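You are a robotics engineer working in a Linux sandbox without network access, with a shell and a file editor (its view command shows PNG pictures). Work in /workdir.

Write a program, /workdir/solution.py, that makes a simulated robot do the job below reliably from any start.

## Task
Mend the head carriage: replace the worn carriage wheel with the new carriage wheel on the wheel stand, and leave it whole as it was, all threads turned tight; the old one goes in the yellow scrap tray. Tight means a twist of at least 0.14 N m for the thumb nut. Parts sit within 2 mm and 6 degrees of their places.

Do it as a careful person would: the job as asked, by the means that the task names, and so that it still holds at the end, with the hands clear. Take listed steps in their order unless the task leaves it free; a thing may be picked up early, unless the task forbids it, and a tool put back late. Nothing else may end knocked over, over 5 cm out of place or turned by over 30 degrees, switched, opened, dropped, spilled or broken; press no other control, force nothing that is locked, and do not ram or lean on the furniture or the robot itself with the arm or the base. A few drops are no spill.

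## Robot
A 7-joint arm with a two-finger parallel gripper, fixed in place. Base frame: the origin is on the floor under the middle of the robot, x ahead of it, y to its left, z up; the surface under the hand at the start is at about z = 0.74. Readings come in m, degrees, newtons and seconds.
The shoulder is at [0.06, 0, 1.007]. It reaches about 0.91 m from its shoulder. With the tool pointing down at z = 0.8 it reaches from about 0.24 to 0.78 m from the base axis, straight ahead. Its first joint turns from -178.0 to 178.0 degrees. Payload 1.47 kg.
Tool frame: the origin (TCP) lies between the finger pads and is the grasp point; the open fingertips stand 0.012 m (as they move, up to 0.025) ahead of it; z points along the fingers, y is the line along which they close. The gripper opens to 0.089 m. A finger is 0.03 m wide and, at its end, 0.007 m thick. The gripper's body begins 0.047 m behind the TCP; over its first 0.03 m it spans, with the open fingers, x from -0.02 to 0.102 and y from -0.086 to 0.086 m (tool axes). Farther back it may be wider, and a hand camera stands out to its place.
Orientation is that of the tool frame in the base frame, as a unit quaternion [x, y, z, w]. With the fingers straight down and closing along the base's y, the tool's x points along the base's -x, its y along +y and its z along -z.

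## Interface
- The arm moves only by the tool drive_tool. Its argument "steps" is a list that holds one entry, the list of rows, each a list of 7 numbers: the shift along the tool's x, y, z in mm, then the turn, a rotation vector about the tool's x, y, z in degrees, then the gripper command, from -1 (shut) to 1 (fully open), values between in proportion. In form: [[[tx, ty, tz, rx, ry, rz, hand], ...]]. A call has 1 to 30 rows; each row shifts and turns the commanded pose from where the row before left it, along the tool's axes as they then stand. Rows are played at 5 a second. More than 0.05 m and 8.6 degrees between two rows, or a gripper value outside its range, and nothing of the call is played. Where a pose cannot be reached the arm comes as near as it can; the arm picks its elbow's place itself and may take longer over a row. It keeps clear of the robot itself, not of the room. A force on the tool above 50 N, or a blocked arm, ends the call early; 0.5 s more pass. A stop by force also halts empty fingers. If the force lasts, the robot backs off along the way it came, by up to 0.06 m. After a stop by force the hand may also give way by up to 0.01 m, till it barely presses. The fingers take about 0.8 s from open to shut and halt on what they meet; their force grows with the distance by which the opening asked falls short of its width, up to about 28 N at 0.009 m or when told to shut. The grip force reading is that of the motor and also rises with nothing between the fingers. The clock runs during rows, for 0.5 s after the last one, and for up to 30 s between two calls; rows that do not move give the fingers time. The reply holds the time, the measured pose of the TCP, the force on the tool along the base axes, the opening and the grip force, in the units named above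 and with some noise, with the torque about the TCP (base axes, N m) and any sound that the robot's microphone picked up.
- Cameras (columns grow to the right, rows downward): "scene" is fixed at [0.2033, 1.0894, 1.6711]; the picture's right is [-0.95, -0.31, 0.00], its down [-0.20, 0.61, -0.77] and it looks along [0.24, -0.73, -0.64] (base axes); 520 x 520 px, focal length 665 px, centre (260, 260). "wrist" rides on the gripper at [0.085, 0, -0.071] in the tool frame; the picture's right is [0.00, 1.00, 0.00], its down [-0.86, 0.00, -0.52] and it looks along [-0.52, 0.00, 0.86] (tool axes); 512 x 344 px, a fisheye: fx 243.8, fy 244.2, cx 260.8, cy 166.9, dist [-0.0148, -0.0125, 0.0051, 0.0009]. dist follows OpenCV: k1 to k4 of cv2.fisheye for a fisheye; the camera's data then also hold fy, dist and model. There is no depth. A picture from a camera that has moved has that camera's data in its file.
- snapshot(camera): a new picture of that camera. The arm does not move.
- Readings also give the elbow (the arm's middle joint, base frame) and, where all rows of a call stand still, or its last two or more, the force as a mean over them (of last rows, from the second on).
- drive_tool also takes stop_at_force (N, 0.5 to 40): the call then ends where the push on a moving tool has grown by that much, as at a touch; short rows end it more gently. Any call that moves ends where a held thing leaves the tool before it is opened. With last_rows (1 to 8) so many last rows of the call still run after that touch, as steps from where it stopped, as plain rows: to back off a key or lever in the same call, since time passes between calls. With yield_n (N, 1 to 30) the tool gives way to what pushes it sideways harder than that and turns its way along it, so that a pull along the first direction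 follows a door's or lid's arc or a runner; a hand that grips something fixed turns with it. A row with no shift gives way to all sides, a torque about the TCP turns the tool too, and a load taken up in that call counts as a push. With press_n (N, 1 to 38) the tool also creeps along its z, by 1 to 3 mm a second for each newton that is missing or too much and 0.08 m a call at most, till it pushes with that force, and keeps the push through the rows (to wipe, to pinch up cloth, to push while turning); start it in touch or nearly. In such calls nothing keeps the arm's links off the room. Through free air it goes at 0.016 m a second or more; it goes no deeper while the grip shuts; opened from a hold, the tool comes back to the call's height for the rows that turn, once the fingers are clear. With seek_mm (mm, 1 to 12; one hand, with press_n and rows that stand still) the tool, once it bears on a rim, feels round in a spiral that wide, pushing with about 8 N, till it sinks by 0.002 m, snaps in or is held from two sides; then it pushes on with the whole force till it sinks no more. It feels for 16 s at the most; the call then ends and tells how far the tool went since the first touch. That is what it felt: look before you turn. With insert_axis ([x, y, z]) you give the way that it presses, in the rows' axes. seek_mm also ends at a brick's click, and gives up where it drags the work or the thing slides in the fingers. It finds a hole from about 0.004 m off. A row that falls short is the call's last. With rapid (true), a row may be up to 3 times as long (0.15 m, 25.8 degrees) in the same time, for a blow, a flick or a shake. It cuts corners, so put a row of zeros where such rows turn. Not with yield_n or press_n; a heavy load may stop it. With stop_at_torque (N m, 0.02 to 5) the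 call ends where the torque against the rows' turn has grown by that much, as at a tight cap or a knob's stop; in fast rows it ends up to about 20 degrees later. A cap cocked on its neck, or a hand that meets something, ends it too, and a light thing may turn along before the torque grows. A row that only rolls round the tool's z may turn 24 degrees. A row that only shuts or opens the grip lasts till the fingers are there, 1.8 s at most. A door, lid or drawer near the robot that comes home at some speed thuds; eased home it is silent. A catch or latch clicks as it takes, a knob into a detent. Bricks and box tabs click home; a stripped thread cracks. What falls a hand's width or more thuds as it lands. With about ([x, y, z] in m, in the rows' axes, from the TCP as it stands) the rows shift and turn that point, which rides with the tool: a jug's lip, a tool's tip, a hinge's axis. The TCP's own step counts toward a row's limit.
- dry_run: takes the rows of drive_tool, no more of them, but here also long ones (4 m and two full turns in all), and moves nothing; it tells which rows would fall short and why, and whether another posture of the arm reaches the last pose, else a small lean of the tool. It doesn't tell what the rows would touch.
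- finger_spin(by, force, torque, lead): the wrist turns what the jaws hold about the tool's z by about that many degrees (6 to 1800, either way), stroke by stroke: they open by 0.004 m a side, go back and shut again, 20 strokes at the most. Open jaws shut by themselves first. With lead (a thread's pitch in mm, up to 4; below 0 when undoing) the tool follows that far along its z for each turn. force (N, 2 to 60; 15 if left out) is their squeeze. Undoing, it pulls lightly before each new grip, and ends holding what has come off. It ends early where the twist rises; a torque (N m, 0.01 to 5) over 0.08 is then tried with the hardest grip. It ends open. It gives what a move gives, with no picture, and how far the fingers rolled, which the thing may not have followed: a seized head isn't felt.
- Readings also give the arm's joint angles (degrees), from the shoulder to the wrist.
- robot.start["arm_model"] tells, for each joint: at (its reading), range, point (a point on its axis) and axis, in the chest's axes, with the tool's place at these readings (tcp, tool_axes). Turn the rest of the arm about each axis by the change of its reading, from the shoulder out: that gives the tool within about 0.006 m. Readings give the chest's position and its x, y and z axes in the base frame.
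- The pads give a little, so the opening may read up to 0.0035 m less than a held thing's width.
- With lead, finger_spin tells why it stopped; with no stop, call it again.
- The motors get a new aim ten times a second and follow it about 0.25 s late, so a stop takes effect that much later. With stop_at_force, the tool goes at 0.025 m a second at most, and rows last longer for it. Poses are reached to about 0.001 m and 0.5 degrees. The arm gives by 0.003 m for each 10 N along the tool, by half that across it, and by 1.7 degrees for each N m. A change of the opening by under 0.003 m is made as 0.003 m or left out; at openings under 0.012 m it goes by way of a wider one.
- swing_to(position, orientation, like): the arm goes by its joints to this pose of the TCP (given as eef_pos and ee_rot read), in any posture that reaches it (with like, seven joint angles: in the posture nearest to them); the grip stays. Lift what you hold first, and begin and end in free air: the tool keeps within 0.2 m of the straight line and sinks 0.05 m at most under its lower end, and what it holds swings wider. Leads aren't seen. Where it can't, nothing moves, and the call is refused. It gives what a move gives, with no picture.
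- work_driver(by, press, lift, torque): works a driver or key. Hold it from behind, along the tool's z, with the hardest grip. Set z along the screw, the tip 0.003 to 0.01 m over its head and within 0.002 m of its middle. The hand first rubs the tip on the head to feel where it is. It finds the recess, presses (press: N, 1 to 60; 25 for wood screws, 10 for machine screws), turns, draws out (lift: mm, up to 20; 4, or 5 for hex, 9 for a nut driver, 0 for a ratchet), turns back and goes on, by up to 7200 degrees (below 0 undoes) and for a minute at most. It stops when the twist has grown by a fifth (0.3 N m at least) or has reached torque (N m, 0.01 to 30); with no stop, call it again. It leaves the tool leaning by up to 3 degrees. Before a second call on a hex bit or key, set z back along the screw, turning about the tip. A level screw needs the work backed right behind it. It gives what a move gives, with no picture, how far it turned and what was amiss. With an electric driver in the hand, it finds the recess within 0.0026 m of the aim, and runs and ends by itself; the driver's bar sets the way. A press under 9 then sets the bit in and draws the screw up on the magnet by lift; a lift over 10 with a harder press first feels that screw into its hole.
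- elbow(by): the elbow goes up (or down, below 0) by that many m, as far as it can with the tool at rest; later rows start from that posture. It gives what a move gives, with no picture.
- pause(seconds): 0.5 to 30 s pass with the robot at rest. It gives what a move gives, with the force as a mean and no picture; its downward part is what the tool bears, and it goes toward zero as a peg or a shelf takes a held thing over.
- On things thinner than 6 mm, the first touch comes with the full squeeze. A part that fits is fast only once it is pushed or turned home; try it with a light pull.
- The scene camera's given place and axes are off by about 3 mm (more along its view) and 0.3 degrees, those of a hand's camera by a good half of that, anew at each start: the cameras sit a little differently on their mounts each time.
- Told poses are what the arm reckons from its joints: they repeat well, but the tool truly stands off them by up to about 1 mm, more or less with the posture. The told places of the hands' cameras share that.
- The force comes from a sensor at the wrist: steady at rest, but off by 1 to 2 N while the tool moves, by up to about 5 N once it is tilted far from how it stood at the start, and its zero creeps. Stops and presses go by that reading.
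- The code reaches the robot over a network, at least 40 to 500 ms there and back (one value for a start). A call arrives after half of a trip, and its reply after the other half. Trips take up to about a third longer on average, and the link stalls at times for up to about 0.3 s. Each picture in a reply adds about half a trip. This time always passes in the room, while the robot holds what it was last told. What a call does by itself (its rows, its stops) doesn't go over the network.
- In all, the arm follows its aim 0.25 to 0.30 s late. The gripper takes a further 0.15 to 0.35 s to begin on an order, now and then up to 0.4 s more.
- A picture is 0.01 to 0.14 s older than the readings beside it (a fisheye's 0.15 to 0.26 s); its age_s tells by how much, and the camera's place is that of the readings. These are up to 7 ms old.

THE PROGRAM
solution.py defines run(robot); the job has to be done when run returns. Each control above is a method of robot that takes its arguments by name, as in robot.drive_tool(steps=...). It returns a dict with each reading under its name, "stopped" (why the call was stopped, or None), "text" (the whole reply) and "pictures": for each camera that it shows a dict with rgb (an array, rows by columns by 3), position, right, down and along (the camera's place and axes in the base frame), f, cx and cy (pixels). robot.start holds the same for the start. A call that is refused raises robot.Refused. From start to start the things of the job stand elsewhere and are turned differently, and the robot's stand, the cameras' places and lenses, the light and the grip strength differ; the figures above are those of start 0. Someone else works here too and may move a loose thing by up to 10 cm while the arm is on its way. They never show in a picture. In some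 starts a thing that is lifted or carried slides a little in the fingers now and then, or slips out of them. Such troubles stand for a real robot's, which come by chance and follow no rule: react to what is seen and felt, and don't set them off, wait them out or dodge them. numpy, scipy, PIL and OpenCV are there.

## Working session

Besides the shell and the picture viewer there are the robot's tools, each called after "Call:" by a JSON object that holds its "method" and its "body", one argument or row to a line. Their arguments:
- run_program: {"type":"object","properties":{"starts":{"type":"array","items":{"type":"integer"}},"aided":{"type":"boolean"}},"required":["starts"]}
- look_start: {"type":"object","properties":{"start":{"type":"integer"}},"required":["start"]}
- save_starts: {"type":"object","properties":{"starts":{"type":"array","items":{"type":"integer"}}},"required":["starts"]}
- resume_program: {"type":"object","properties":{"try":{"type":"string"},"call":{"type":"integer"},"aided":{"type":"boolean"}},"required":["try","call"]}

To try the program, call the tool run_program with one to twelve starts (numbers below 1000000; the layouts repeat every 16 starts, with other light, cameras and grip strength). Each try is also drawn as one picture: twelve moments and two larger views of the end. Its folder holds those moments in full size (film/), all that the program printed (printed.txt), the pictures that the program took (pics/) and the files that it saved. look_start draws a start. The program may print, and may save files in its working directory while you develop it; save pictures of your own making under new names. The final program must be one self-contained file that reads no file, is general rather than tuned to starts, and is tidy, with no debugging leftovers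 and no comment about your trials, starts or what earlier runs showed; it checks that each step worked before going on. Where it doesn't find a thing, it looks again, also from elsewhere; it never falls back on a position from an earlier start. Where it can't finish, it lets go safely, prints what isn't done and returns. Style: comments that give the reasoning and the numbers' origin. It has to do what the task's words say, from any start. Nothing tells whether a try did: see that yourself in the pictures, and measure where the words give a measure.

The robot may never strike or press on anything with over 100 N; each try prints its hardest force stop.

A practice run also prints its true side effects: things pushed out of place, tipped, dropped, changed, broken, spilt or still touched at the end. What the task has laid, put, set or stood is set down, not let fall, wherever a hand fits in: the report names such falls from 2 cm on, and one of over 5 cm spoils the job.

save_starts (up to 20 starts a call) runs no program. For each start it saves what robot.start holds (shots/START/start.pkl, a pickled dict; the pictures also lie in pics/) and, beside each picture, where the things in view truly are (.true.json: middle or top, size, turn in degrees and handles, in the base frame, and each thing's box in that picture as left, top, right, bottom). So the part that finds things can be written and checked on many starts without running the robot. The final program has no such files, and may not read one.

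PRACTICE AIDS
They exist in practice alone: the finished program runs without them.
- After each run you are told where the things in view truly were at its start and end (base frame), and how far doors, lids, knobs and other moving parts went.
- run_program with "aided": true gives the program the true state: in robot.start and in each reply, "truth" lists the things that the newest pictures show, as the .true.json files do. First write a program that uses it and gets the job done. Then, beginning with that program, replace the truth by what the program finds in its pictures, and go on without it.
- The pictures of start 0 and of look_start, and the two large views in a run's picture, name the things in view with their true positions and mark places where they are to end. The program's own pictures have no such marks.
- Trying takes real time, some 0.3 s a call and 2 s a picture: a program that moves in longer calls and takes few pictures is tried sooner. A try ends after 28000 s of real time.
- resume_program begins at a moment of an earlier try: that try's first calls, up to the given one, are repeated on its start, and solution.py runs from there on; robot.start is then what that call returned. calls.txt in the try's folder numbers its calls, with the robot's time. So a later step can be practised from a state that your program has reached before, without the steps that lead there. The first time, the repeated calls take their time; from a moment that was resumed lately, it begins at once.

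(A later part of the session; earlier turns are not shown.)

```bash
cd /workdir; cat dev/src/f_job.py; cat dev/log.py dev/build.sh dev/x_short.py
```

```text
# --------------------------------------------------------------------------------------- job

STROKE = 60             # degrees; any further and a finger meets the block on the plate
STROKE_FEED = 0.0001    # a little less than the thread's 0.8 mm a turn, which the pads make up
STROKE_OPENING = 0.031  # just clear of the nut
MOST_TURNS = 10         # a nut takes a good six
TIGHT = 0.2             # N m; the task asks for 0.14, the reading is good to 0.03, the pads slip at 0.35
ROUNDS = 10             # of looking and acting, for each step


class Job(Hands):
    """The steps of the repair."""

    def __init__(self, robot):
        super().__init__(robot)
        self.nuts, self.plate, self.old_wheel, self.new_wheel = [], None, None, None

    def steps(self):
        """Each step returns True once it has seen that it is done, and is called again until then."""
        numbers = range(len(STUDS))
        return [("find the carriage", self.find_carriage),
                *((f"take off thumb nut {n + 1}", partial(self.take_off_nut, n)) for n in numbers),
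                ("take off the front plate", self.take_off_plate),
                ("tell the worn wheel from the others", self.find_wheels),
                ("put the worn wheel in the scrap tray", self.scrap_old_wheel),
                ("fit the new wheel", lambda: self.put_on(self.new_wheel)),
                ("put the front plate back", lambda: self.put_on(self.plate)),
                *((f"screw thumb nut {n + 1} tight", partial(self.put_on_nut, n)) for n in numbers[::-1]),
                ("see that the worn wheel is still in the tray", self.scrap_old_wheel)]

    def achieve(self, step):
        trouble, charted = "it does not come right", self.plate is None
        for _ in range(ROUNDS):
            try:
                if not charted:
                    self.chart_table()
                    charted = True
                if step():
                    return
            except Mishap as mishap:
                print(f"Trying again: {mishap}.")
                trouble, charted = str(mishap), self.plate is None
                self.free_hand()
        raise GiveUp(trouble)

    # ---- getting to know the carriage

    def sight_carriage(self):
        """Look over the table ahead, then to either side; the arm keeps short of anything tall."""
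        table = self.bench.table
        for direction, distance in ((5, 0.42), (5, 0.32), (40, 0.42), (-35, 0.42)):
            ahead = rotation(direction)[:, 0]
            pose = Pose(at_height(SHOULDER + distance * ahead, table + 0.25), rotation(direction, -35))
            self.arm.swing(pose)
            self.arm.move(pose)
            view = self.view()
            for place in view.candidates(PLATE, at_height(pose.position + 0.2 * ahead, table + 0.033), 0.25):
                plate = fit_level([view], PLATE, at_height(place, table + PLATE_SEAT), table)
                if plate is not None:
                    return plate
        raise GiveUp("the carriage is not in sight")

    def touch_table(self):
        """One camera cannot tell the table's height to a millimetre, but the fingertips can."""
        bench, arm = self.bench, self.arm
        for spot in bench.free_spots(0.05, bench.carriage.position - 0.1 * rotation(bearing(
                bench.carriage.position))[:, 0]):
            pose = Pose(spot, rotation(bearing(spot)))
            self.travel(pose.shifted(0.025 * UP), STROKE_OPENING)
            if arm.feel(pose.shifted(-0.025 * UP), 0.001, 3):
                bench.table = arm.hand.z - FINGERTIP
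                return
        raise Mishap("the table was not felt")

    def find_carriage(self):
        bench = self.bench
        if bench.carriage is not None:
            self.chart_table()      # a repeat: first get clear of the table
        bench.carriage = self.sight_carriage()
        self.chart_table()
        self.touch_table()
        place = at_height(bench.carriage.position, bench.table + PLATE_SEAT)
        views = [self.view_from(pose) for pose in self.viewpoints(place)]
        rough = fit_level(views, PLATE, place, bench.table) if len(views) > 1 else None
        if rough is None:
            raise Mishap("the carriage is not where it seemed to be")
        self.mount, bench.carriage = fit_mount(views, rough)
        self.plate = Part("front plate", PLATE, bench.carriage, bench.carriage)
        for stud in bench.carriage.apply(STUDS):
            nut, wheel = (Pose(at_height(stud, bench.table + z)) for z in (NUT_SEAT, WHEEL_SEAT))
            self.nuts.append(Part("thumb nut", NUT, nut, nut))
            bench.parts.append(Part("wheel", WHEEL, wheel, wheel))
        bench.parts += [self.plate, *self.nuts]
        return True

    def find_wheels(self):
        """The worn wheel has the grey tyre; the new one is on the green stand nearest to the carriage."""
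        bench = self.bench
        wheels = [part for part in bench.parts if part.kind is WHEEL]
        stands = [place for place in self.overview.candidates(
            STAND, at_height(bench.carriage.position, bench.table + 0.004), 0.4) if bench.safe_to_visit(place)]
        views = [self.view_from(pose) for pose in self.viewpoints(bench.carriage.position)]
        shades = [np.median([view.tyre_shade(wheel.pose.position) for view in views]) for wheel in wheels]
        if max(shades) < 1.5 * np.median(shades):
            raise Mishap("no wheel looks more worn than the others")
        self.old_wheel = wheels[np.argmax(shades)]
        self.old_wheel.name, self.old_wheel.worn = "worn wheel", True
        # Without a stand in sight, the search starts from the carriage.
        place = min(stands, key=lambda place: apart(place, bench.carriage.position), default=bench.carriage.position)
        seat = Pose(at_height(self.nuts[np.argmax(shades)].seat.position, self.old_wheel.seat.z),
                    self.nuts[np.argmax(shades)].seat.axes)
        self.new_wheel = Part("new wheel", WHEEL, Pose(at_height(place, bench.table + WHEEL_ON_STAND)), seat,
                              seated=False)
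        bench.parts.append(self.new_wheel)
        return True

    # ---- threads

    def stroke_start(self, nut):
        """The hand's attitude at the anticlockwise end of a stroke.

        In mid stroke the fingers stand square to the line from the nut to the block, which keeps
        them clear of it; of the two ways round, the one nearer to the arm's bearing is in reach.
        """
        line = heading(nut.seat.position - self.bench.carriage.position)
        middle = bearing(nut.seat.position) + wrap(2 * (line - bearing(nut.seat.position))) / 2
        return rotation(middle + STROKE / 2)

    def strokes(self, direction):
        """Rows for half a turn, clockwise for direction 1: open, go back, shut, turn; three times."""
        row, turn = self.arm.row, direction * STROKE / 3
        self.arm.opening, self.arm.holding = SHUT, False
        return 3 * ([row(opening=STROKE_OPENING)] + 3 * [row(0.0, -turn, STROKE_OPENING)]
                    + [row(), row(direction * STROKE_FEED, turn)] + 2 * [row(0.0, turn)])

    def comes_off(self):
        """Pull the gripped nut by 3 mm: if its thread still holds, the arm gives instead, with 5 to 10 N."""
        arm = self.arm
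        start = arm.hand.z
        arm.play([arm.row(-0.003), arm.row(), arm.row()])
        if arm.hand.z - start > 0.0015:
            return True
        arm.play([arm.row(0.003)])
        return False

    def on_stud(self, nut):
        return (apart(nut.pose.position, nut.seat.position) < 0.003 and nut.pose.tilt < 6
                and nut.pose.z > nut.seat.z - 0.003)

    def reach_for_nut(self, nut):
        """Centre the open fingers on a nut that is on its stud."""
        untouched = nut.seated
        nut.pose = Pose(at_height(nut.seat.position, nut.pose.z), self.stroke_start(nut))
        self.reach_for(nut, nut.pose, STROKE_OPENING)
        if untouched:
            # Seen from the very pose in which the nut will come back, the camera's errors cancel then.
            found = self.view().find_mark(NUT, nut.pose)
            nut.seat = nut.pose = Pose(nut.pose.position if found is None else found, nut.pose.axes)
            self.arm.settle(nut.pose)
        nut.seated = False

    def unscrew(self, nut):
        """Turn the nut until it comes off; it is then held. Turns beyond the thread's end do no harm."""
        arm = self.arm
        for _ in range(MOST_TURNS):
            nut.pose = arm.hand
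            if not arm.play(self.strokes(-1)) or not arm.play(self.strokes(-1)) or arm.empty:
                raise Mishap("the thumb nut got away from the fingers")
            # Straight after an undoing stroke, since the least turn back would catch the thread again.
            self.held, self.grip, arm.holding = nut, Pose(np.zeros(3)), True
            if self.comes_off():
                return
            self.held, arm.holding = None, False
        raise Mishap("the thumb nut does not come off")

    def start_thread(self, nut):
        """Set the held nut on the tip of its stud and give it its first turn."""
        arm = self.arm
        tip = nut.seat.at_height(self.bench.table + STUD_TIP - NUT.bottom) @ self.grip.inverse()
        self.aim_at(tip)
        if not arm.feel(tip.shifted(-0.004 * UP), 0.0005, 4):
            raise Mishap("the thumb nut missed its stud")
        # Slowly, so that a crossed thread is felt before it is forced.
        if not arm.play(10 * [arm.row(0.0, STROKE / 10)], stop_at_torque=0.1):
            arm.move(Pose(arm.hand.position, tip.axes))
            raise Mishap("the thread is crossed")
        if self.comes_off():
            raise Mishap("the thread did not catch")
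        self.held = None
        arm.fingers(STROKE_OPENING)
        nut.pose = Pose(at_height(nut.seat.position, tip.z - 0.001), nut.seat.axes)
        arm.settle(nut.pose)

    def nut_is_down(self, nut):
        """From beside the open fingers the camera looks at 45 degrees, so height shows as a shift."""
        self.arm.settle(nut.seat)
        found = self.view().find_mark(NUT, nut.seat, 0.009)
        if found is None:
            raise Mishap("the thumb nut is not on its stud")
        return apart(found, nut.seat.position) < 0.0012

    def screw_down(self, nut):
        """Run the nut down from the stroke's anticlockwise end until it bears; True if it is then home."""
        arm = self.arm
        arm.play([arm.row(0.0, STROKE / 3)] * 3)
        for _ in range(2 * MOST_TURNS):
            if not arm.play(self.strokes(1), stop_at_torque=0.1):
                break
            if arm.empty:
                raise Mishap("the thumb nut got away from the fingers")
            if arm.aim.z < nut.seat.z - 0.001:
                arm.play([arm.row(-0.001)])
        arm.fingers(STROKE_OPENING)
        return self.nut_is_down(nut)

    def tighten(self):
        """Turn on by degrees until the twist, read at rest, is enough."""
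        arm = self.arm
        arm.play(2 * [arm.row()])
        zero = arm.reading["wrist_torque"][2]
        arm.fingers(SHUT)
        twist = 0.0
        if not arm.play((STROKE - 12) * [arm.row(0.0, 1.0)], stop_at_torque=0.6 * TIGHT):
            for _ in range(12):
                arm.play([arm.row(0.0, 1.0), arm.row()])
                twist = arm.reading["wrist_torque"][2] - zero
                if twist >= TIGHT:
                    break
        arm.fingers(STROKE_OPENING)
        return twist

    # ---- the steps

    def lies_aside(self, part):
        return part.level and (apart(part.pose.position, self.bench.carriage.position)
                               > CARRIAGE_RADIUS + part.kind.radius)

    def take_off_nut(self, number):
        nut = self.nuts[number]
        if not nut.seated:
            self.locate(nut)
        if self.lies_aside(nut):
            return True
        if self.on_stud(nut):
            self.reach_for_nut(nut)
            self.unscrew(nut)
        else:
            self.pick_up(nut)
        self.park()
        return False

    def take_off_plate(self):
        plate = self.plate
        untouched = plate.seated
        if not untouched:
            self.locate(plate)
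        if self.lies_aside(plate):
            return True
        if self.pick_up(plate) and untouched:
            plate.seat = Pose(self.arm.hand.apply(self.grip.position), plate.seat.axes)
        self.park()
        return False

    def scrap_old_wheel(self):
        bench, wheel = self.bench, self.old_wheel
        if bench.tray is None:
            raise Mishap("the scrap tray is not in sight")
        if not wheel.seated:
            self.locate(wheel)
            bench.tray = bench.find_tray(self.view(), wheel.pose.position, 0.15) or bench.tray
            if bench.in_tray(wheel.pose.position):
                return True
        self.pick_up(wheel)
        for _ in range(3):
            heights, tray = bench.heights(wheel), bench.tray
            lean = -angles_of(self.grip.axes)[1]
            hand = min((self.resting_pose(tray.position, rotation(bearing(tray.position) + turn, lean),
                                          bench.table + TRAY_FLOOR) for turn in range(-90, 91, 30)),
                       key=lambda hand: bench.crowding(heights, hand, WHEEL.width + FINGER_ROOM)
                       + abs(hand.yaw - bearing(hand.position)) / 200)
            self.carry_over(hand)
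            # The tray may have been moved since the overview.
            bench.tray = bench.find_tray(self.view(), tray.position, 0.15)
            if bench.tray is None:
                break
            if apart(bench.tray.position, tray.position) < 0.012:
                self.set_down(hand)
                return False
        raise Mishap("the scrap tray is no longer where it was")

    def aim_at(self, hand):
        """Bring the held part exactly over its place, provided that it has not slid in the fingers."""
        self.carry_over(hand)
        seen = self.seen_grip()
        if seen is None or np.linalg.norm(seen.position - self.grip.position) > 0.0008:
            raise Mishap(f"the {self.held.name} has slid in the fingers")
        self.arm.settle(hand.at_height(self.arm.aim.z))

    def put_on(self, part):
        """Slide the wheel or the plate down the studs."""
        arm = self.arm
        self.locate(part)
        if part.level and apart(part.pose.position, part.seat.position) < 0.003 and (
                part.kind is WHEEL or abs(wrap(part.pose.yaw - part.seat.yaw)) < 5):
            part.pose, part.seated = part.seat, True
            return True
        if not self.pick_up(part):
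            self.park()
            return False
        # The holes have half a millimetre of play, which at the plate's apex is under a degree.
        for turn in (0.0, 0.8, -0.8):
            hand = part.seat @ Pose(np.zeros(3), rotation(turn)) @ self.grip.inverse()
            self.aim_at(hand)
            arm.feel(hand.shifted(-0.003 * UP), 0.001, 5)
            for _ in range(2):
                if arm.hand.z - hand.z > 0.0015:
                    arm.play(5 * [arm.row()], press_n=8, seek_mm=4)
            if arm.hand.z - hand.z <= 0.0015:
                self.let_go()
                return False
        raise Mishap(f"the {part.name} does not go onto the studs")

    def put_on_nut(self, number):
        nut = self.nuts[number]
        self.locate(nut)
        if self.on_stud(nut):
            self.reach_for_nut(nut)
        elif self.pick_up(nut):
            self.start_thread(nut)
        else:
            self.park()
            return False
        # A stop short of the plate may be chance; a second one means that the thread is crossed.
        if not (self.screw_down(nut) or self.screw_down(nut)):
            self.unscrew(nut)
            raise Mishap("the thumb nut does not run down")
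        nut.pose, nut.seated = nut.seat, True
        for _ in range(3):
            twist = self.tighten()
            if self.nut_is_down(nut) and twist >= TIGHT:
                print(f"Thumb nut {number + 1} holds {twist:.2f} N m.")
                return True
        raise Mishap("the thumb nut does not get tight")

    def withdraw(self):
        """Put down whatever is held and take the hand well clear."""
        try:
            self.free_hand()
        except (Mishap, GiveUp, self.robot.Refused):
            if self.held is not None:
                self.arm.feel(self.arm.aim.at_height(self.bench.table), 0.002, 3)
                self.let_go()
        self.arm.play(self.arm.rows_through([self.arm.aim.at_height(self.bench.table + 0.2)], 0.02))


def run(robot):
    job = Job(robot)
    steps = job.steps()
    try:
        while steps:
            job.achieve(steps[0][1])
            steps.pop(0)
        print("The new wheel is in, the carriage is whole and tight, the worn wheel is in the tray.")
    except (GiveUp, Mishap, robot.Refused) as reason:
        print(f"Stopped: {reason}. Not done: {'; '.join(name for name, _ in steps)}.")
    job.withdraw()


# ================= development logging (not part of the program)
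import pickle, time, traceback, builtins
np.set_printoptions(precision=4, suppress=True, linewidth=200)
_f=None
def L(*a):
    global _f
    if _f is None: _f=open('log.txt','w')
    _f.write(' '.join(str(x) for x in a)+'\n'); _f.flush()
def print(*a):
    L('##',*a); builtins.print(*a)
def ps(p): return None if p is None else '%s %s'%(p.position,np.round(angles_of(p.axes),1))
class Proxy:
    def __init__(s,r): s.r=r; s.start=r.start; s.Refused=r.Refused; s.n=0; s.calls=0; s.last=r.start; s.job=None; s.truth=None
    def __getattr__(s,name):
        def call(**kw):
            rep=getattr(s.r,name)(**kw); s.calls+=1
            if 'truth' in rep: s.truth=rep['truth']
            if name=='dry_run':
                if 'would fall short' in rep: L('      dry',rep['would fall short'][:90])
            elif name=='snapshot':
                s.n+=1; j=s.job
                pickle.dump({'pictures':rep['pictures'],'truth':rep.get('truth'),'state':{k:v for k,v in s.last.items() if k not in('pictures','truth')},'white':j.white,'mount':j.mount},open('s%03d.pkl'%s.n,'wb'))
                L('      snap',s.n,'call',s.calls)
            else:
                s.last=rep
                h=Pose(np.array(rep['eef_pos']),Rotation.from_quat(rep['ee_rot']).as_matrix())@TOOL_IN_HAND.inverse()
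                o={k:v for k,v in kw.items() if k not in('steps','position','orientation','like')}
                L('      %s%s'%(name[:5],len(kw['steps'][0]) if 'steps' in kw else ''),'c%d'%s.calls,'t%.0f'%rep['time'],ps(h),'F',rep['force'],'Tz',rep['wrist_torque'][2],'w',rep['width'],'j',[round(rep['joint angles'][i]) for i in(2,4,6)],o or '',(rep['stopped'] or '')[:70])
            return rep
        return call
def _trace(cls,name,post=None):
    f=getattr(cls,name)
    def g(self,*a,**k):
        L('>',name,*[x.name if isinstance(x,Part) else ps(x) if isinstance(x,Pose) else x for x in a]); t=time.process_time()
        r=f(self,*a,**k)
        if post or r is not None: L('<',name,ps(r) if isinstance(r,Pose) else r if not post else post(self,r,*a),'cpu %.1f'%(time.process_time()-t))
        return r
    setattr(cls,name,g)
def _tr(self,part):
    nm={'worn wheel':'worn carriage wheel','new wheel':'carriage wheel'}.get(part.name,part.name)
    ts=[t for t in self.robot.truth or [] if t['name']==nm]
    if not ts: return ''
    t=min(ts,key=lambda t:apart(t['centre'],part.pose.position)); return 'TRUE %s yaw %s tilt %s'%(t['centre'],t['yaw'],t['tilt'])
_trace(Hands,'locate',lambda s,r,p:'%s level %s %s'%(ps(p.pose),p.level,_tr(s,p)))
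_trace(Hands,'choose_grasp',lambda s,r,p:'%s %s'%(ps(r[0]),r[1]))
_trace(Hands,'chart_table',lambda s,r:'tray %s'%ps(s.bench.tray))
_trace(Job,'find_carriage',lambda s,r:'%s table %.4f mount %s white %s'%(ps(s.bench.carriage),s.bench.table,s.mount*1000,s.white))
_trace(Job,'reach_for_nut',lambda s,r,p:'seat %s'%ps(p.seat))
for n in 'pick_up seen_grip carry_over set_down park free_hand'.split(): _trace(Hands,n)
for n in 'sight_carriage find_wheels comes_off unscrew start_thread nut_is_down screw_down tighten take_off_nut take_off_plate scrap_old_wheel aim_at put_on put_on_nut withdraw'.split(): _trace(Job,n)
_init=Job.__init__
def _i(self,robot): robot.job=self; _init(self,robot)
Job.__init__=_i
_run=run
def run(robot):
    p=Proxy(robot)
    try: _run(p)
    except Exception: L(traceback.format_exc()); builtins.print('CRASH',traceback.format_exc()[-400:])
    L('END t',p.last['time'],'calls',p.calls,'snaps',p.n)
#!/bin/bash
cd /workdir; cat dev/src/[a-f]_*.py > dev/final.py
if [ "$1" = final ]; then cp dev/final.py solution.py; else cat dev/final.py dev/log.py $1 > solution.py; fi
python3 -c "import ast;ast.parse(open('solution.py').read())" && python3 -c "exec(open('solution.py').read())" && wc -l dev/final.py
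_steps=Job.steps
Job.steps=lambda s:_steps(s)[:2]
```

```bash
cd /workdir; cut -c1-230 runs/017_start0/log.txt
```

```text
> find_carriage
> sight_carriage
      swing c1 t4 [0.4782 0.0369 0.9903] [  5.2 -35.1  -0.2] F [1.4, 0.0, -0.6] Tz 0.01 w 0.0887 j [-8, -11, 8]  
      drive2 c2 t5 [0.4784 0.0358 0.9897] [  4.8 -35.1   0. ] F [1.4, 0.2, -0.6] Tz 0.0 w 0.0887 j [-8, -11, 8]  
      snap 1 call 3
< sight_carriage [0.5432 0.137  0.7835] [-0.3  0.   0. ] cpu 0.4
> chart_table
      drive4 c4 t8 [0.3985 0.0958 1.0096] [ 15.6 -24.9   0.2] F [1.2, 0.2, -0.5] Tz 0.01 w 0.0887 j [-6, -7, 6]  
      snap 2 call 5
< chart_table tray [0.5455 0.3698 0.74  ] [-90.2   0.    0. ] cpu 0.5
      drive8 c6 t12 [0.4233 0.1096 0.7653] [16.6  0.   0. ] F [0.0, 0.0, 0.1] Tz 0.0 w 0.0312 j [-9, 1, -1]  
      drive30 c7 t18 [0.4235 0.1097 0.7437] [16.6  0.   0. ] F [0.2, 0.0, 0.4] Tz -0.01 w 0.0312 j [-8, 3, -2] {'stop_at_force': 3} stopped in row 24: the force on the tool changed by as much as was ask
      drive5 c9 t20 [0.4233 0.1097 0.8156] [16.6 -0.1 -0. ] F [0.0, 0.0, -0.1] Tz -0.01 w 0.0312 j [-8, -1, 1]  
      drive4 c10 t22 [0.5143 0.1289 0.8296] [16.1  0.   0. ] F [-0.1, 0.0, -0.1] Tz -0.01 w 0.0885 j [-8, 2, -2]  
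      snap 3 call 11
      drive9 c13 t26 [0.5218 0.1583 0.8311] [-44.   0.   0.] F [-0.1, -0.1, -0.2] Tz -0.01 w 0.0885 j [-12, 4, 60]  
      snap 4 call 14
      drive16 c16 t31 [0.5358 0.1079 0.8307] [75.7  0.1  0.1] F [0.0, 0.1, 0.1] Tz -0.01 w 0.0885 j [-1, 0, -63]  
      snap 5 call 17
< find_carriage [0.5431 0.1375 0.784 ] [-0.1  0.   0. ] table 0.7405 mount [-0.7061  0.4073 -0.0499 -1.015  -0.3149 -0.0581] white [163. 154. 136.] cpu 2.3
> chart_table
      drive12 c18 t36 [0.3985 0.0957 1.0096] [ 16.  -25.1  -0. ] F [1.2, 0.1, -0.4] Tz 0.02 w 0.0885 j [7, 9, -7]  
      snap 6 call 19
< chart_table tray [0.5442 0.3701 0.7405] [-90.6   0.    0. ] cpu 0.4
> take_off_nut 0
> reach_for_nut thumb nut
      drive10 c20 t40 [0.5663 0.1098 0.8131] [-20.5   0.1   0.1] F [0.0, -0.1, 0.1] Tz -0.01 w 0.0312 j [19, -8, 39]  
      snap 7 call 21
      drive2 c22 t42 [0.5652 0.1093 0.8036] [-20.5   0.1   0.1] F [0.0, 0.0, 0.2] Tz 0.0 w 0.0312 j [18, -9, 39]  
      drive2 c23 t44 [0.5662 0.1098 0.8035] [-21.    0.1   0.1] F [0.3, 0.1, 0.2] Tz 0.0 w 0.0312 j [18, -9, 40]  
      drive2 c24 t45 [0.5655 0.1102 0.8029] [-20.5  -0.2  -0.1] F [0.2, 0.1, -0.2] Tz 0.01 w 0.0312 j [18, -9, 40]  
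      drive10 c25 t48 [0.5654 0.1092 0.7833] [-21.   -0.1  -0.1] F [0.2, -0.1, -0.1] Tz -0.01 w 0.0312 j [18, -10, 40] {'stop_at_force': 5} 
      snap 8 call 26
      drive2 c27 t50 [0.5657 0.1093 0.7832] [-21.1  -0.1  -0.1] F [0.2, -0.1, -0.2] Tz -0.01 w 0.0312 j [17, -10, 41]  
      drive2 c28 t51 [0.5654 0.1104 0.783 ] [-20.6  -0.1  -0.1] F [0.3, -0.2, -0.1] Tz -0.01 w 0.0312 j [18, -10, 40]  
      drive2 c29 t53 [0.5656 0.1104 0.7844] [-20.6   0.2   0.3] F [0.0, -0.2, 0.0] Tz 0.0 w 0.0312 j [18, -10, 40]  
< reach_for_nut seat [0.5657 0.1099 0.7833] [-20.7   0.    0. ] cpu 0.1
> unscrew thumb nut
      drive24 c30 t62 [0.5651 0.1093 0.784 ] [-20.3   0.5   0. ] F [-1.9, -1.3, 1.1] Tz -0.03 w 0.024 j [18, -10, 39]  
      drive24 c31 t71 [0.565  0.1094 0.7839] [-20.3   0.5   0. ] F [-2.2, -1.1, 1.2] Tz -0.03 w 0.0235 j [18, -10, 39]  
> comes_off
      drive3 c32 t73 [0.5651 0.1093 0.7839] [-20.4   0.5  -0.1] F [-1.1, -0.7, -7.0] Tz 0.02 w 0.024 j [18, -10, 40]  
      drive1 c33 t74 [0.5651 0.1093 0.7839] [-20.5   0.5  -0.2] F [-5.3, -1.6, 0.2] Tz 0.01 w 0.0235 j [17, -10, 40]  
< comes_off False cpu 0.0
      drive24 c34 t85 [0.5652 0.1092 0.7844] [-20.5   0.5  -0.1] F [-2.4, -1.3, 1.5] Tz -0.03 w 0.0235 j [17, -10, 40]  
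      drive24 c35 t94 [0.5653 0.1092 0.785 ] [-20.5   0.5  -0.1] F [-2.3, -2.2, 1.2] Tz -0.02 w 0.0235 j [17, -10, 40]  
> comes_off
      drive3 c36 t96 [0.5653 0.1092 0.785 ] [-20.6   0.5  -0.1] F [0.2, -2.7, -5.9] Tz 0.02 w 0.0235 j [17, -10, 40]  
      drive1 c37 t97 [0.5653 0.1092 0.785 ] [-20.6   0.5  -0.1] F [-2.6, -3.4, -0.1] Tz 0.01 w 0.0235 j [17, -10, 40]  
< comes_off False cpu 0.0
      drive24 c38 t108 [0.5648 0.1094 0.785 ] [-20.4   0.5   0. ] F [-2.0, -0.6, 0.6] Tz 0.01 w 0.024 j [17, -10, 39]  
      drive24 c39 t118 [0.565  0.1093 0.7854] [-20.1   0.5  -0.1] F [-2.5, -0.8, 1.0] Tz -0.03 w 0.024 j [17, -10, 39]  
> comes_off
      drive3 c40 t119 [0.5651 0.1093 0.7854] [-20.4   0.5  -0.1] F [-1.6, -0.9, -7.1] Tz 0.02 w 0.024 j [17, -9, 39]  
      drive1 c41 t120 [0.5651 0.1093 0.7854] [-20.4   0.5  -0.1] F [-5.0, -1.6, 0.1] Tz 0.01 w 0.024 j [17, -9, 39]  
< comes_off False cpu 0.0
      drive24 c42 t131 [0.5649 0.1094 0.7859] [-20.3   0.2  -0.2] F [-2.4, -1.0, 1.5] Tz -0.02 w 0.0235 j [17, -10, 39]  
      drive24 c43 t140 [0.5651 0.1093 0.7861] [-20.4   0.6  -0.1] F [-1.3, -2.2, 0.9] Tz 0.01 w 0.024 j [17, -10, 39]  
> comes_off
      drive3 c44 t142 [0.5651 0.1094 0.7861] [-20.7   0.5   0. ] F [0.7, -2.7, -6.1] Tz 0.01 w 0.024 j [17, -9, 39]  
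      drive1 c45 t143 [0.5652 0.1094 0.7861] [-20.7   0.4   0.1] F [-2.4, -3.3, 0.1] Tz -0.01 w 0.024 j [17, -9, 39]  
< comes_off False cpu 0.0
      drive24 c46 t153 [0.5651 0.1095 0.7868] [-20.5   0.3  -0.2] F [-2.9, -1.0, 1.2] Tz 0.0 w 0.024 j [17, -10, 39]  
      drive24 c47 t163 [0.565  0.1095 0.7872] [-20.3   0.5  -0.1] F [-2.4, -0.9, 0.4] Tz -0.03 w 0.024 j [15, -8, 38]  
> comes_off
      drive3 c48 t164 [0.565  0.1095 0.7872] [-20.5   0.6  -0.1] F [-1.1, -0.6, -7.2] Tz 0.02 w 0.024 j [15, -8, 38]  
      drive1 c49 t165 [0.565  0.1095 0.7872] [-20.5   0.6  -0.1] F [-5.0, -1.5, -0.1] Tz 0.02 w 0.024 j [15, -8, 38]  
< comes_off False cpu 0.0
      drive24 c50 t176 [0.5654 0.1093 0.7873] [-20.3   0.3  -0.1] F [-1.5, -2.0, 0.4] Tz 0.01 w 0.0235 j [13, -7, 38]  
      drive24 c51 t186 [0.565  0.1095 0.7873] [-20.4   0.2  -0. ] F [-2.1, -1.1, 0.9] Tz -0.04 w 0.0235 j [14, -7, 38]  
> comes_off
      drive3 c52 t188 [0.565  0.1096 0.7873] [-20.6   0.4   0.1] F [-1.1, -0.8, -7.3] Tz -0.01 w 0.0235 j [14, -7, 38]  
      drive1 c53 t189 [0.565  0.1096 0.7873] [-20.6   0.4   0.1] F [-4.8, -1.6, -0.1] Tz 0.0 w 0.0235 j [14, -7, 38]  
< comes_off False cpu 0.0
      drive24 c54 t199 [0.5655 0.1097 0.7876] [-20.3   0.3  -0.1] F [0.6, -0.5, -0.2] Tz -0.01 w 0.0235 j [12, -7, 37]  
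      drive24 c55 t208 [0.5656 0.1095 0.7877] [-20.3   0.3  -0.1] F [0.3, 0.1, 0.2] Tz -0.01 w 0.0235 j [13, -7, 38]  
> comes_off
      drive3 c56 t210 [0.5654 0.1094 0.7905] [-20.5   0.3  -0.1] F [0.3, 0.1, -0.7] Tz -0.01 w 0.0235 j [13, -7, 38]  
< comes_off True cpu 0.0
> park
> carry_over [0.5331 0.0295 0.7498] [3.6 0.  0. ]
      drive3 c58 t212 [0.5664 0.1097 0.7989] [-20.5   0.3  -0.1] F [0.2, 0.2, -0.6] Tz -0.02 w 0.0235 j [13, -7, 38] {'stop_at_force': 12} 
      drive6 c59 t214 [0.5326 0.0296 0.7986] [ 3.7  0.1 -0.3] F [0.3, 0.1, -0.4] Tz -0.01 w 0.0235 j [15, -6, 4]  
> set_down [0.5331 0.0295 0.7498] [3.6 0.  0. ]
      drive11 c60 t218 [0.5333 0.0292 0.7576] [3.7 0.2 0.1] F [0.1, -0.1, -0.6] Tz -0.01 w 0.0235 j [14, -8, 6] {'stop_at_force': 4} 
      drive20 c61 t221 [0.5331 0.029  0.7493] [3.7 0.2 0.1] F [0.2, 0.0, 0.2] Tz -0.01 w 0.0235 j [13, -8, 6] {'stop_at_force': 3} stopped in row 11: the force on the tool changed by as much as was ask
      drive1 c62 t222 [0.5331 0.029  0.7493] [3.7 0.2 0.1] F [0.4, 0.0, -0.1] Tz -0.01 w 0.034 j [13, -8, 6]  
< take_off_nut False cpu 0.7
> take_off_nut 0
> locate thumb nut
      drive5 c64 t225 [0.5329 0.0294 0.8157] [3.7 0.2 0.1] F [0.2, 0.0, -0.5] Tz -0.01 w 0.034 j [15, -4, 3]  
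      drive2 c65 t226 [0.503  0.0267 0.8303] [ 3.6  0.  -0.2] F [0.3, 0.2, -0.3] Tz -0.02 w 0.0885 j [15, -2, 2]  
      snap 9 call 66
      drive2 c68 t229 [0.5055 0.0273 0.8302] [ 3.6  0.1 -0.2] F [0.3, -0.1, -0.3] Tz -0.01 w 0.0885 j [15, -2, 2]  
      snap 10 call 69
      drive9 c71 t233 [0.5187 0.0544 0.8304] [-56.8  -0.    0.4] F [0.4, 0.0, -0.3] Tz 0.0 w 0.0885 j [12, -2, 65]  
      snap 11 call 72
      drive17 c74 t238 [0.5218 0.0024 0.8306] [63.6 -0.3  0.1] F [0.3, 0.2, -0.1] Tz -0.01 w 0.0885 j [17, -3, -61]  
      snap 12 call 75
< locate [0.5331 0.0297 0.7484] [ 115.8   -5.9 -169.7] level False TRUE [0.534, 0.03, 0.747] yaw -71.0 tilt 0 cpu 1.8
> pick_up thumb nut
> choose_grasp thumb nut
< choose_grasp [0.5331 0.0297 0.7484] [ 0. 17.  0.] False cpu 0.1
      drive13 c77 t244 [0.542  0.0296 0.7767] [-0.2 17.2 -0.3] F [-0.3, 0.4, 0.0] Tz 0.0 w 0.034 j [12, -6, 7]  
      drive2 c78 t246 [0.5385 0.0297 0.7684] [ 0.  16.8  0. ] F [-0.6, 0.2, -0.2] Tz 0.0 w 0.034 j [12, -6, 7]  
      drive2 c79 t247 [0.5388 0.0299 0.7667] [ 0.  16.9  0. ] F [-0.5, 0.1, -0.1] Tz 0.0 w 0.034 j [12, -6, 7]  
      drive2 c80 t248 [0.5393 0.0286 0.7679] [-0.  17.2 -0.2] F [-0.5, 0.1, 0.0] Tz 0.0 w 0.034 j [12, -6, 7]  
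      drive11 c81 t252 [0.5333 0.0307 0.7485] [-0.  16.9 -0.1] F [-0.4, -0.1, 0.2] Tz -0.01 w 0.034 j [12, -6, 7] {'stop_at_force': 5} 
      drive1 c82 t253 [0.5336 0.0307 0.7487] [ 0.2 17.   0.5] F [-0.2, 0.0, 0.2] Tz -0.01 w 0.024 j [12, -5, 7]  
< pick_up False cpu 0.1
> park
> carry_over [0.5331 0.0294 0.7551] [ 93.6 -60.    0. ]
      drive14 c84 t258 [0.5331 0.0308 0.7878] [ 0.2 17.   0.5] F [-0.4, -0.1, -0.5] Tz -0.02 w 0.024 j [12, -4, 6] {'stop_at_force': 12} 
      drive23 c85 t263 [0.5332 0.0299 0.7879] [ 93.8 -60.4  -0.2] F [1.4, 0.5, -0.5] Tz 0.22 w 0.024 j [41, 30, -133]  
> set_down [0.5331 0.0294 0.7551] [ 93.6 -60.    0. ]
      drive7 c86 t266 [0.5335 0.0296 0.7624] [ 93.8 -60.4  -0. ] F [1.6, 0.9, -0.7] Tz 0.23 w 0.024 j [39, 29, -134] {'stop_at_force': 4} 
      drive20 c87 t269 [0.5333 0.0296 0.7549] [ 93.8 -60.4  -0. ] F [1.7, 0.8, 0.0] Tz 0.26 w 0.024 j [39, 29, -135] {'stop_at_force': 3} stopped in row 11: the force on the tool changed by as much as was ask
      drive1 c88 t270 [0.5334 0.0295 0.7549] [ 94.1 -59.9  -0.5] F [1.8, 0.9, -0.3] Tz 0.23 w 0.034 j [39, 29, -135]  
< take_off_nut False cpu 2.3
> take_off_nut 0
> locate thumb nut
      drive5 c90 t273 [0.5331 0.0302 0.8151] [ 94.1 -59.8  -0.5] F [1.7, 0.8, -0.5] Tz 0.23 w 0.034 j [42, 31, -132]  
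      drive20 c91 t278 [0.5037 0.0277 0.831 ] [ 3.6  0.  -0.3] F [0.1, -0.1, -0.4] Tz 0.0 w 0.0885 j [50, -9, 7]  
      snap 13 call 92
      drive2 c94 t280 [0.5054 0.0266 0.8308] [3.1 0.1 0.2] F [0.4, 0.0, -0.4] Tz 0.0 w 0.0885 j [50, -9, 7]  
      snap 14 call 95
      drive9 c97 t284 [0.5187 0.0529 0.8306] [-56.8   0.2   0.1] F [0.4, 0.0, -0.5] Tz 0.0 w 0.0885 j [45, -11, 71]  
      snap 15 call 98
      drive17 c100 t290 [0.5217 0.0017 0.8305] [63.3  0.1 -0.1] F [0.2, 0.0, -0.5] Tz -0.01 w 0.0885 j [61, -19, -49]  
      snap 16 call 101
< locate [0.5383 0.0275 0.7528] [ 80.1  89.2 167.4] level False TRUE [0.538, 0.03, 0.752] yaw 3.0 tilt 90 cpu 1.8
> pick_up thumb nut
> choose_grasp thumb nut
< choose_grasp [0.5383 0.0275 0.7528] [-87.3   0.    0. ] False cpu 0.0
      drive21 c103 t298 [0.5383 0.0274 0.7821] [-87.4   0.1  -0.1] F [0.2, 0.2, -0.3] Tz -0.01 w 0.034 j [33, -16, 102]  
      drive2 c104 t299 [0.5382 0.0278 0.7725] [-87.4   0.1  -0.1] F [0.4, 0.0, -0.5] Tz 0.0 w 0.034 j [32, -18, 103]  
      drive2 c105 t301 [0.5382 0.027  0.7733] [-87.1  -0.2  -0. ] F [0.3, 0.1, -0.6] Tz -0.01 w 0.034 j [32, -18, 103]  
      drive2 c106 t302 [0.5383 0.0268 0.7731] [-87.1  -0.2  -0. ] F [0.3, 0.1, -0.3] Tz -0.01 w 0.034 j [32, -18, 103]  
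      drive11 c107 t305 [0.538  0.0278 0.7521] [-87.6   0.3  -0.2] F [0.2, 0.0, -0.4] Tz 0.0 w 0.034 j [30, -20, 105] {'stop_at_force': 5} 
      drive1 c108 t307 [0.538  0.0277 0.7524] [-87.6   0.3  -0.2] F [0.2, 0.0, 0.0] Tz 0.0 w 0.0245 j [30, -20, 105]  
< pick_up False cpu 0.0
> park
> carry_over [0.5371 0.0277 0.7551] [ 93.3 -60.   -0. ]
      drive12 c110 t311 [0.5389 0.0273 0.7886] [-87.6   0.3  -0.2] F [0.2, 0.0, -0.9] Tz -0.01 w 0.0245 j [32, -15, 102] {'stop_at_force': 12} 
      drive30 c111 t318 [0.5377 0.0278 0.788 ] [ 86.8 -58.2   0.3] F [1.7, 0.9, -1.1] Tz 0.22 w 0.0245 j [31, -153, 54]  
      drive2 c112 t319 [0.5375 0.028  0.7878] [ 92.8 -60.    0.6] F [1.6, 1.0, -0.7] Tz 0.24 w 0.0245 j [30, -155, 54]  
> set_down [0.5371 0.0277 0.7551] [ 93.3 -60.   -0. ]
      drive7 c113 t322 [0.5374 0.0282 0.7625] [ 93.4 -60.2  -0.2] F [1.6, 1.0, -0.7] Tz 0.23 w 0.0245 j [28, -155, 51] {'stop_at_force': 4} 
      drive20 c114 t325 [0.5373 0.0277 0.7548] [ 93.5 -60.2  -0.5] F [1.8, 1.1, 0.1] Tz 0.23 w 0.0245 j [28, -154, 51] {'stop_at_force': 3} stopped in row 11: the force on the tool changed by as much as was ask
      drive1 c115 t326 [0.5372 0.0277 0.7548] [ 93.4 -60.2  -0.2] F [1.7, 0.9, -0.3] Tz 0.24 w 0.034 j [28, -155, 51]  
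< take_off_nut False cpu 2.3
> take_off_nut 0
> locate thumb nut
      drive5 c117 t329 [0.5372 0.0282 0.8157] [ 93.4 -60.2  -0.2] F [1.7, 0.9, -0.4] Tz 0.22 w 0.034 j [28, -152, 53]  
      drive20 c118 t334 [0.5078 0.0259 0.8303] [ 3.2  0.  -0.1] F [0.3, 0.0, -0.3] Tz 0.0 w 0.0885 j [-34, -157, 161]  
      snap 17 call 119
      drive2 c121 t336 [0.5091 0.0168 0.8302] [ 2.3  0.  -0.1] F [0.3, -0.2, -0.5] Tz 0.0 w 0.0885 j [-35, -157, 161]  
      snap 18 call 122
      dry row 2 (row 2: joint 6, 7 at its end (1 is at the shoulder); short by 0.008 m and 14.0 degr
      drive9 c125 t340 [ 0.5253 -0.0096  0.8309] [62.1  0.2 -0. ] F [0.4, 0.1, -0.4] Tz -0.01 w 0.0885 j [-30, -159, 100]  
      snap 19 call 126
      dry row 4 (row 4: joint 6, 7 at its end (1 is at the shoulder); short by 0.015 m and 35.0 degr
      dry row 3, 4 (row 3: joint 6, 7 at its end (1 is at the shoulder); short by 0.006 m and 16.0 d
      dry row 3, 4, 5 (row 3: joint 6, 7 at its end (1 is at the shoulder); short by 0.002 m and 4.0
      drive9 c131 t345 [ 0.5554 -0.008   0.8304] [122.   -0.1   0.1] F [0.3, -0.1, -0.4] Tz -0.01 w 0.0885 j [-28, -158, 42]  
      snap 20 call 132
< locate [0.5363 0.0148 0.7515] [-171.7   17.6  -40.5] level False TRUE [0.537, 0.017, 0.749] yaw 175.0 tilt 38 cpu 2.0
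> pick_up thumb nut
> choose_grasp thumb nut
      dry row 4, 5, 6 (row 4: joint 6, 7 at its end (1 is at the shoulder); short by 0.003 m and 11.
< choose_grasp [0.5363 0.0148 0.7515] [78.8  0.   0. ] False cpu 0.0
      drive8 c135 t351 [0.5361 0.0151 0.7816] [78.7 -0.2  0. ] F [0.4, 0.0, -0.4] Tz -0.01 w 0.034 j [-38, -148, 79]  
      drive2 c136 t353 [0.5359 0.0152 0.7715] [78.7 -0.2  0. ] F [0.6, -0.2, -0.4] Tz 0.0 w 0.034 j [-38, -147, 78]  
      drive2 c137 t354 [0.5365 0.0141 0.7718] [78.7 -0.2  0. ] F [0.4, -0.1, -0.5] Tz 0.0 w 0.034 j [-38, -147, 78]  
      drive2 c138 t355 [0.5363 0.0154 0.7716] [78.7  0.3 -0.2] F [0.4, -0.2, -0.5] Tz 0.0 w 0.034 j [-38, -147, 78]  
      drive11 c139 t358 [0.5364 0.0144 0.751 ] [79.1  0.   0.2] F [0.3, -0.1, -0.4] Tz 0.0 w 0.034 j [-37, -146, 77] {'stop_at_force': 5} 
      drive1 c140 t360 [0.5365 0.0144 0.7511] [79.1  0.   0. ] F [0.2, 0.0, -0.2] Tz 0.0 w 0.0245 j [-37, -146, 77]  
< pick_up False cpu 0.0
> park
      dry row 4, 5, 6, 7 (row 4: joint 6, 7 at its end (1 is at the shoulder); short by 0.005 m and 
      dry row 4, 5, 6 (row 4: joint 6, 7 at its end (1 is at the shoulder); short by 0.01 m and 39.0
> carry_over [0.5374 0.0133 0.751 ] [136.6  17.    0. ]
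      drive13 c144 t365 [0.5361 0.0141 0.7875] [79.1  0.   0. ] F [0.5, -0.1, -0.8] Tz -0.01 w 0.0245 j [-38, -149, 79] {'stop_at_force': 12} 
      drive11 c145 t368 [0.5378 0.0131 0.7885] [136.9  16.8   0.3] F [0.5, -0.1, -0.9] Tz -0.02 w 0.0245 j [-48, -155, 30]  
> set_down [0.5374 0.0133 0.751 ] [136.6  17.    0. ]
      drive8 c146 t371 [0.5377 0.0133 0.7581] [136.7  17.   -0.1] F [0.3, -0.1, -0.9] Tz -0.01 w 0.0245 j [-46, -153, 29] {'stop_at_force': 4} 
      drive21 c147 t374 [0.5371 0.0132 0.751 ] [136.6  17.   -0.2] F [0.3, 0.0, -0.2] Tz -0.03 w 0.0245 j [-45, -152, 29] {'stop_at_force': 3} stopped in row 11: the force on the tool changed by as much as was ask
      drive1 c148 t376 [0.5372 0.0132 0.751 ] [136.6  17.   -0.2] F [0.5, 0.0, -0.4] Tz -0.02 w 0.0345 j [-45, -152, 29]  
< take_off_nut False cpu 2.5
> take_off_nut 0
> locate thumb nut
      drive5 c150 t378 [0.5377 0.0137 0.8157] [136.6  17.   -0.2] F [0.5, -0.1, -0.5] Tz -0.01 w 0.0345 j [-52, -156, 30]  
      drive21 c151 t383 [0.5063 0.0129 0.8307] [1.5 0.1 0. ] F [0.6, 0.0, -0.5] Tz -0.01 w 0.0887 j [-75, -123, 135]  
      snap 21 call 152
      drive2 c154 t386 [0.5069 0.0144 0.8307] [2.1 0.1 0. ] F [0.5, -0.2, -0.5] Tz -0.01 w 0.0887 j [-75, -123, 135]  
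      snap 22 call 155
      dry row 2 (row 2: joint 6, 7 at its end (1 is at the shoulder); short by 0.008 m and 14.0 degr
      drive9 c158 t390 [ 0.5236 -0.011   0.831 ] [62.  -0.1 -0.1] F [0.5, 0.0, -0.5] Tz 0.0 w 0.0887 j [-63, -133, 81]  
      snap 23 call 159
      dry row 4 (row 4: joint 6, 7 at its end (1 is at the shoulder); short by 0.015 m and 35.0 degr
      dry row 3, 4 (row 3: joint 6, 7 at its end (1 is at the shoulder); short by 0.006 m and 15.0 d
      dry row 3, 4, 5 (row 3: joint 6, 7 at its end (1 is at the shoulder); short by 0.002 m and 3.0
      drive9 c164 t395 [ 0.5524 -0.01    0.8304] [121.8  -0.    0.2] F [0.4, -0.2, -0.3] Tz 0.0 w 0.0887 j [-49, -142, 30]  
      snap 24 call 165
< locate [0.5344 0.0164 0.7498] [0. 0. 0.] level True TRUE [0.535, 0.017, 0.747] yaw -124.0 tilt 0 cpu 1.9
< take_off_nut True cpu 1.9
## The new wheel is in, the carriage is whole and tight, the worn wheel is in the tray.
> withdraw
> free_hand
      drive6 c166 t399 [ 0.5522 -0.0105  0.9408] [121.7   0.    0.3] F [0.4, -0.2, -0.4] Tz -0.01 w 0.0887 j [-53, -145, 35]  
END t 399.3 calls 166 snaps 24
```

```bash
cd /workdir; grep -v '^      ' runs/017_start8/log.txt | cut -c1-230
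```

```text
> find_carriage
> sight_carriage
< sight_carriage [ 0.6941 -0.0128  0.7835] [0. 0. 0.] cpu 0.3
> chart_table
< chart_table tray [0.6942 0.2179 0.74  ] [-90.4   0.    0. ] cpu 0.4
< find_carriage [ 0.6919 -0.0133  0.783 ] [-0.1  0.   0. ] table 0.7395 mount [-0.2637  0.5727 -2.6439 -0.7259  0.251   0.215 ] white [171. 168. 154.] cpu 2.1
> chart_table
< chart_table tray [0.6937 0.2213 0.7395] [-90.1   0.    0. ] cpu 0.3
> take_off_nut 0
> reach_for_nut thumb nut
< reach_for_nut seat [ 0.7147 -0.041   0.7823] [-20.7   0.    0. ] cpu 0.1
> unscrew thumb nut
> comes_off
< comes_off False cpu 0.0
> comes_off
< comes_off False cpu 0.0
> comes_off
< comes_off False cpu 0.0
> comes_off
< comes_off False cpu 0.0
> comes_off
< comes_off False cpu 0.0
> comes_off
< comes_off False cpu 0.0
> comes_off
< comes_off True cpu 0.0
> park
> carry_over [ 0.6859 -0.1213  0.7488] [4. 0. 0.]
> set_down [ 0.6859 -0.1213  0.7488] [4. 0. 0.]
< take_off_nut False cpu 0.6
> take_off_nut 0
> locate thumb nut
< locate [ 0.6844 -0.1217  0.7448] [-151.4   -5.5  174.7] level False TRUE [0.687, -0.121, 0.747] yaw -77.0 tilt 0 cpu 2.1
> pick_up thumb nut
> choose_grasp thumb nut
< choose_grasp [ 0.6844 -0.1217  0.7448] [-10.   0.   0.] False cpu 0.1
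< pick_up False cpu 0.1
> park
> carry_over [ 0.6838 -0.1215  0.7541] [ 79. -60.   0.]
> set_down [ 0.6838 -0.1215  0.7541] [ 79. -60.   0.]
< take_off_nut False cpu 2.7
> take_off_nut 0
> locate thumb nut
< locate [ 0.6869 -0.1144  0.7455] [-145.8   -8.5  172.8] level False TRUE [0.689, -0.114, 0.747] yaw -6.0 tilt 0 cpu 1.7
> pick_up thumb nut
> choose_grasp thumb nut
< choose_grasp [ 0.6869 -0.1144  0.7455] [-10.   0.   0.] False cpu 0.1
< pick_up False cpu 0.1
> park
> carry_over [ 0.6859 -0.1214  0.7541] [ 79. -60.   0.]
> set_down [ 0.6859 -0.1214  0.7541] [ 79. -60.   0.]
< take_off_nut False cpu 2.2
> take_off_nut 0
> locate thumb nut
< locate [ 0.6832 -0.1035  0.7502] [ 58.8  32.2 -29.5] level False TRUE [0.685, -0.104, 0.749] yaw 33.0 tilt 38 cpu 1.9
> pick_up thumb nut
> choose_grasp thumb nut
< choose_grasp [ 0.6832 -0.1035  0.7502] [105.5   0.    0. ] False cpu 0.0
< pick_up False cpu 0.0
> park
> carry_over [ 0.6838 -0.1215  0.752 ] [-101.   -42.8    0. ]
> set_down [ 0.6838 -0.1215  0.752 ] [-101.   -42.8    0. ]
< take_off_nut False cpu 2.4
> take_off_nut 0
> locate thumb nut
< locate [ 0.6831 -0.1237  0.7455] [0. 0. 0.] level False TRUE [0.685, -0.123, 0.747] yaw -168.0 tilt 0 cpu 2.2
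> pick_up thumb nut
> choose_grasp thumb nut
< choose_grasp [ 0.6831 -0.1237  0.7455] [-10.   0.   0.] False cpu 0.1
< pick_up False cpu 0.1
> park
> carry_over [ 0.6845 -0.1233  0.7482] [ 3.8 -0.1  0. ]
> set_down [ 0.6845 -0.1233  0.7482] [ 3.8 -0.1  0. ]
< take_off_nut False cpu 2.6
> take_off_nut 0
> locate thumb nut
< locate [ 0.6836 -0.1245  0.7456] [-78.2   6.3 171.2] level False TRUE [0.686, -0.124, 0.747] yaw -154.0 tilt 0 cpu 2.0
> pick_up thumb nut
> choose_grasp thumb nut
< choose_grasp [ 0.6836 -0.1245  0.7456] [-10.   0.   0.] False cpu 0.1
< pick_up False cpu 0.1
> park
> carry_over [ 0.6838 -0.1235  0.7541] [ 78.8 -60.    0. ]
> set_down [ 0.6838 -0.1235  0.7541] [ 78.8 -60.    0. ]
< take_off_nut False cpu 2.5
> take_off_nut 0
> locate thumb nut
< locate [ 0.6841 -0.1026  0.7504] [112.1  43.4   0.8] level False TRUE [0.686, -0.104, 0.749] yaw -67.0 tilt 38 cpu 2.0
> pick_up thumb nut
> choose_grasp thumb nut
< choose_grasp [ 0.6841 -0.1026  0.7504] [110.9   0.    0. ] False cpu 0.0
< pick_up False cpu 0.0
> park
> carry_over [ 0.6838 -0.1218  0.7521] [-101.   -43.4    0. ]
> set_down [ 0.6838 -0.1218  0.7521] [-101.   -43.4    0. ]
< take_off_nut False cpu 2.3
> take_off_nut 0
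> locate thumb nut
< locate [ 0.6821 -0.1223  0.7457] [ 175.4  -10.  -178.9] level False TRUE [0.684, -0.121, 0.747] yaw 81.0 tilt 0 cpu 2.1
> pick_up thumb nut
> choose_grasp thumb nut
< choose_grasp [ 0.6821 -0.1223  0.7457] [-10.   0.   0.] False cpu 0.1
< pick_up False cpu 0.1
> park
> carry_over [ 0.6819 -0.1231  0.7541] [ 78.8 -60.    0. ]
> set_down [ 0.6819 -0.1231  0.7541] [ 78.8 -60.    0. ]
< take_off_nut False cpu 2.5
> take_off_nut 0
> locate thumb nut
< locate [ 0.6864 -0.1113  0.7462] [-169.8  -11.4  177.3] level False TRUE [0.688, -0.111, 0.747] yaw -136.0 tilt 0 cpu 1.7
> pick_up thumb nut
> choose_grasp thumb nut
< choose_grasp [ 0.6864 -0.1113  0.7462] [-10.   0.   0.] False cpu 0.1
< pick_up False cpu 0.1
> park
> carry_over [ 0.6858 -0.1216  0.7541] [ 79. -60.   0.]
> set_down [ 0.6858 -0.1216  0.7541] [ 79. -60.   0.]
< take_off_nut False cpu 2.2
> take_off_nut 0
> locate thumb nut
< locate [ 0.6899 -0.1044  0.7502] [-151.9  -16.1   39.5] level False TRUE [0.691, -0.105, 0.749] yaw -67.0 tilt 38 cpu 2.0
> pick_up thumb nut
> choose_grasp thumb nut
< choose_grasp [ 0.6899 -0.1044  0.7502] [99.5  0.   0. ] False cpu 0.0
< pick_up False cpu 0.0
> park
> carry_over [ 0.6858 -0.1216  0.7519] [-101.   -42.2    0. ]
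> set_down [ 0.6858 -0.1216  0.7519] [-101.   -42.2    0. ]
< take_off_nut False cpu 2.4
## Stopped: it does not come right. Not done: take off thumb nut 1.
> withdraw
> free_hand
END t 545.4 calls 290 snaps 45
```

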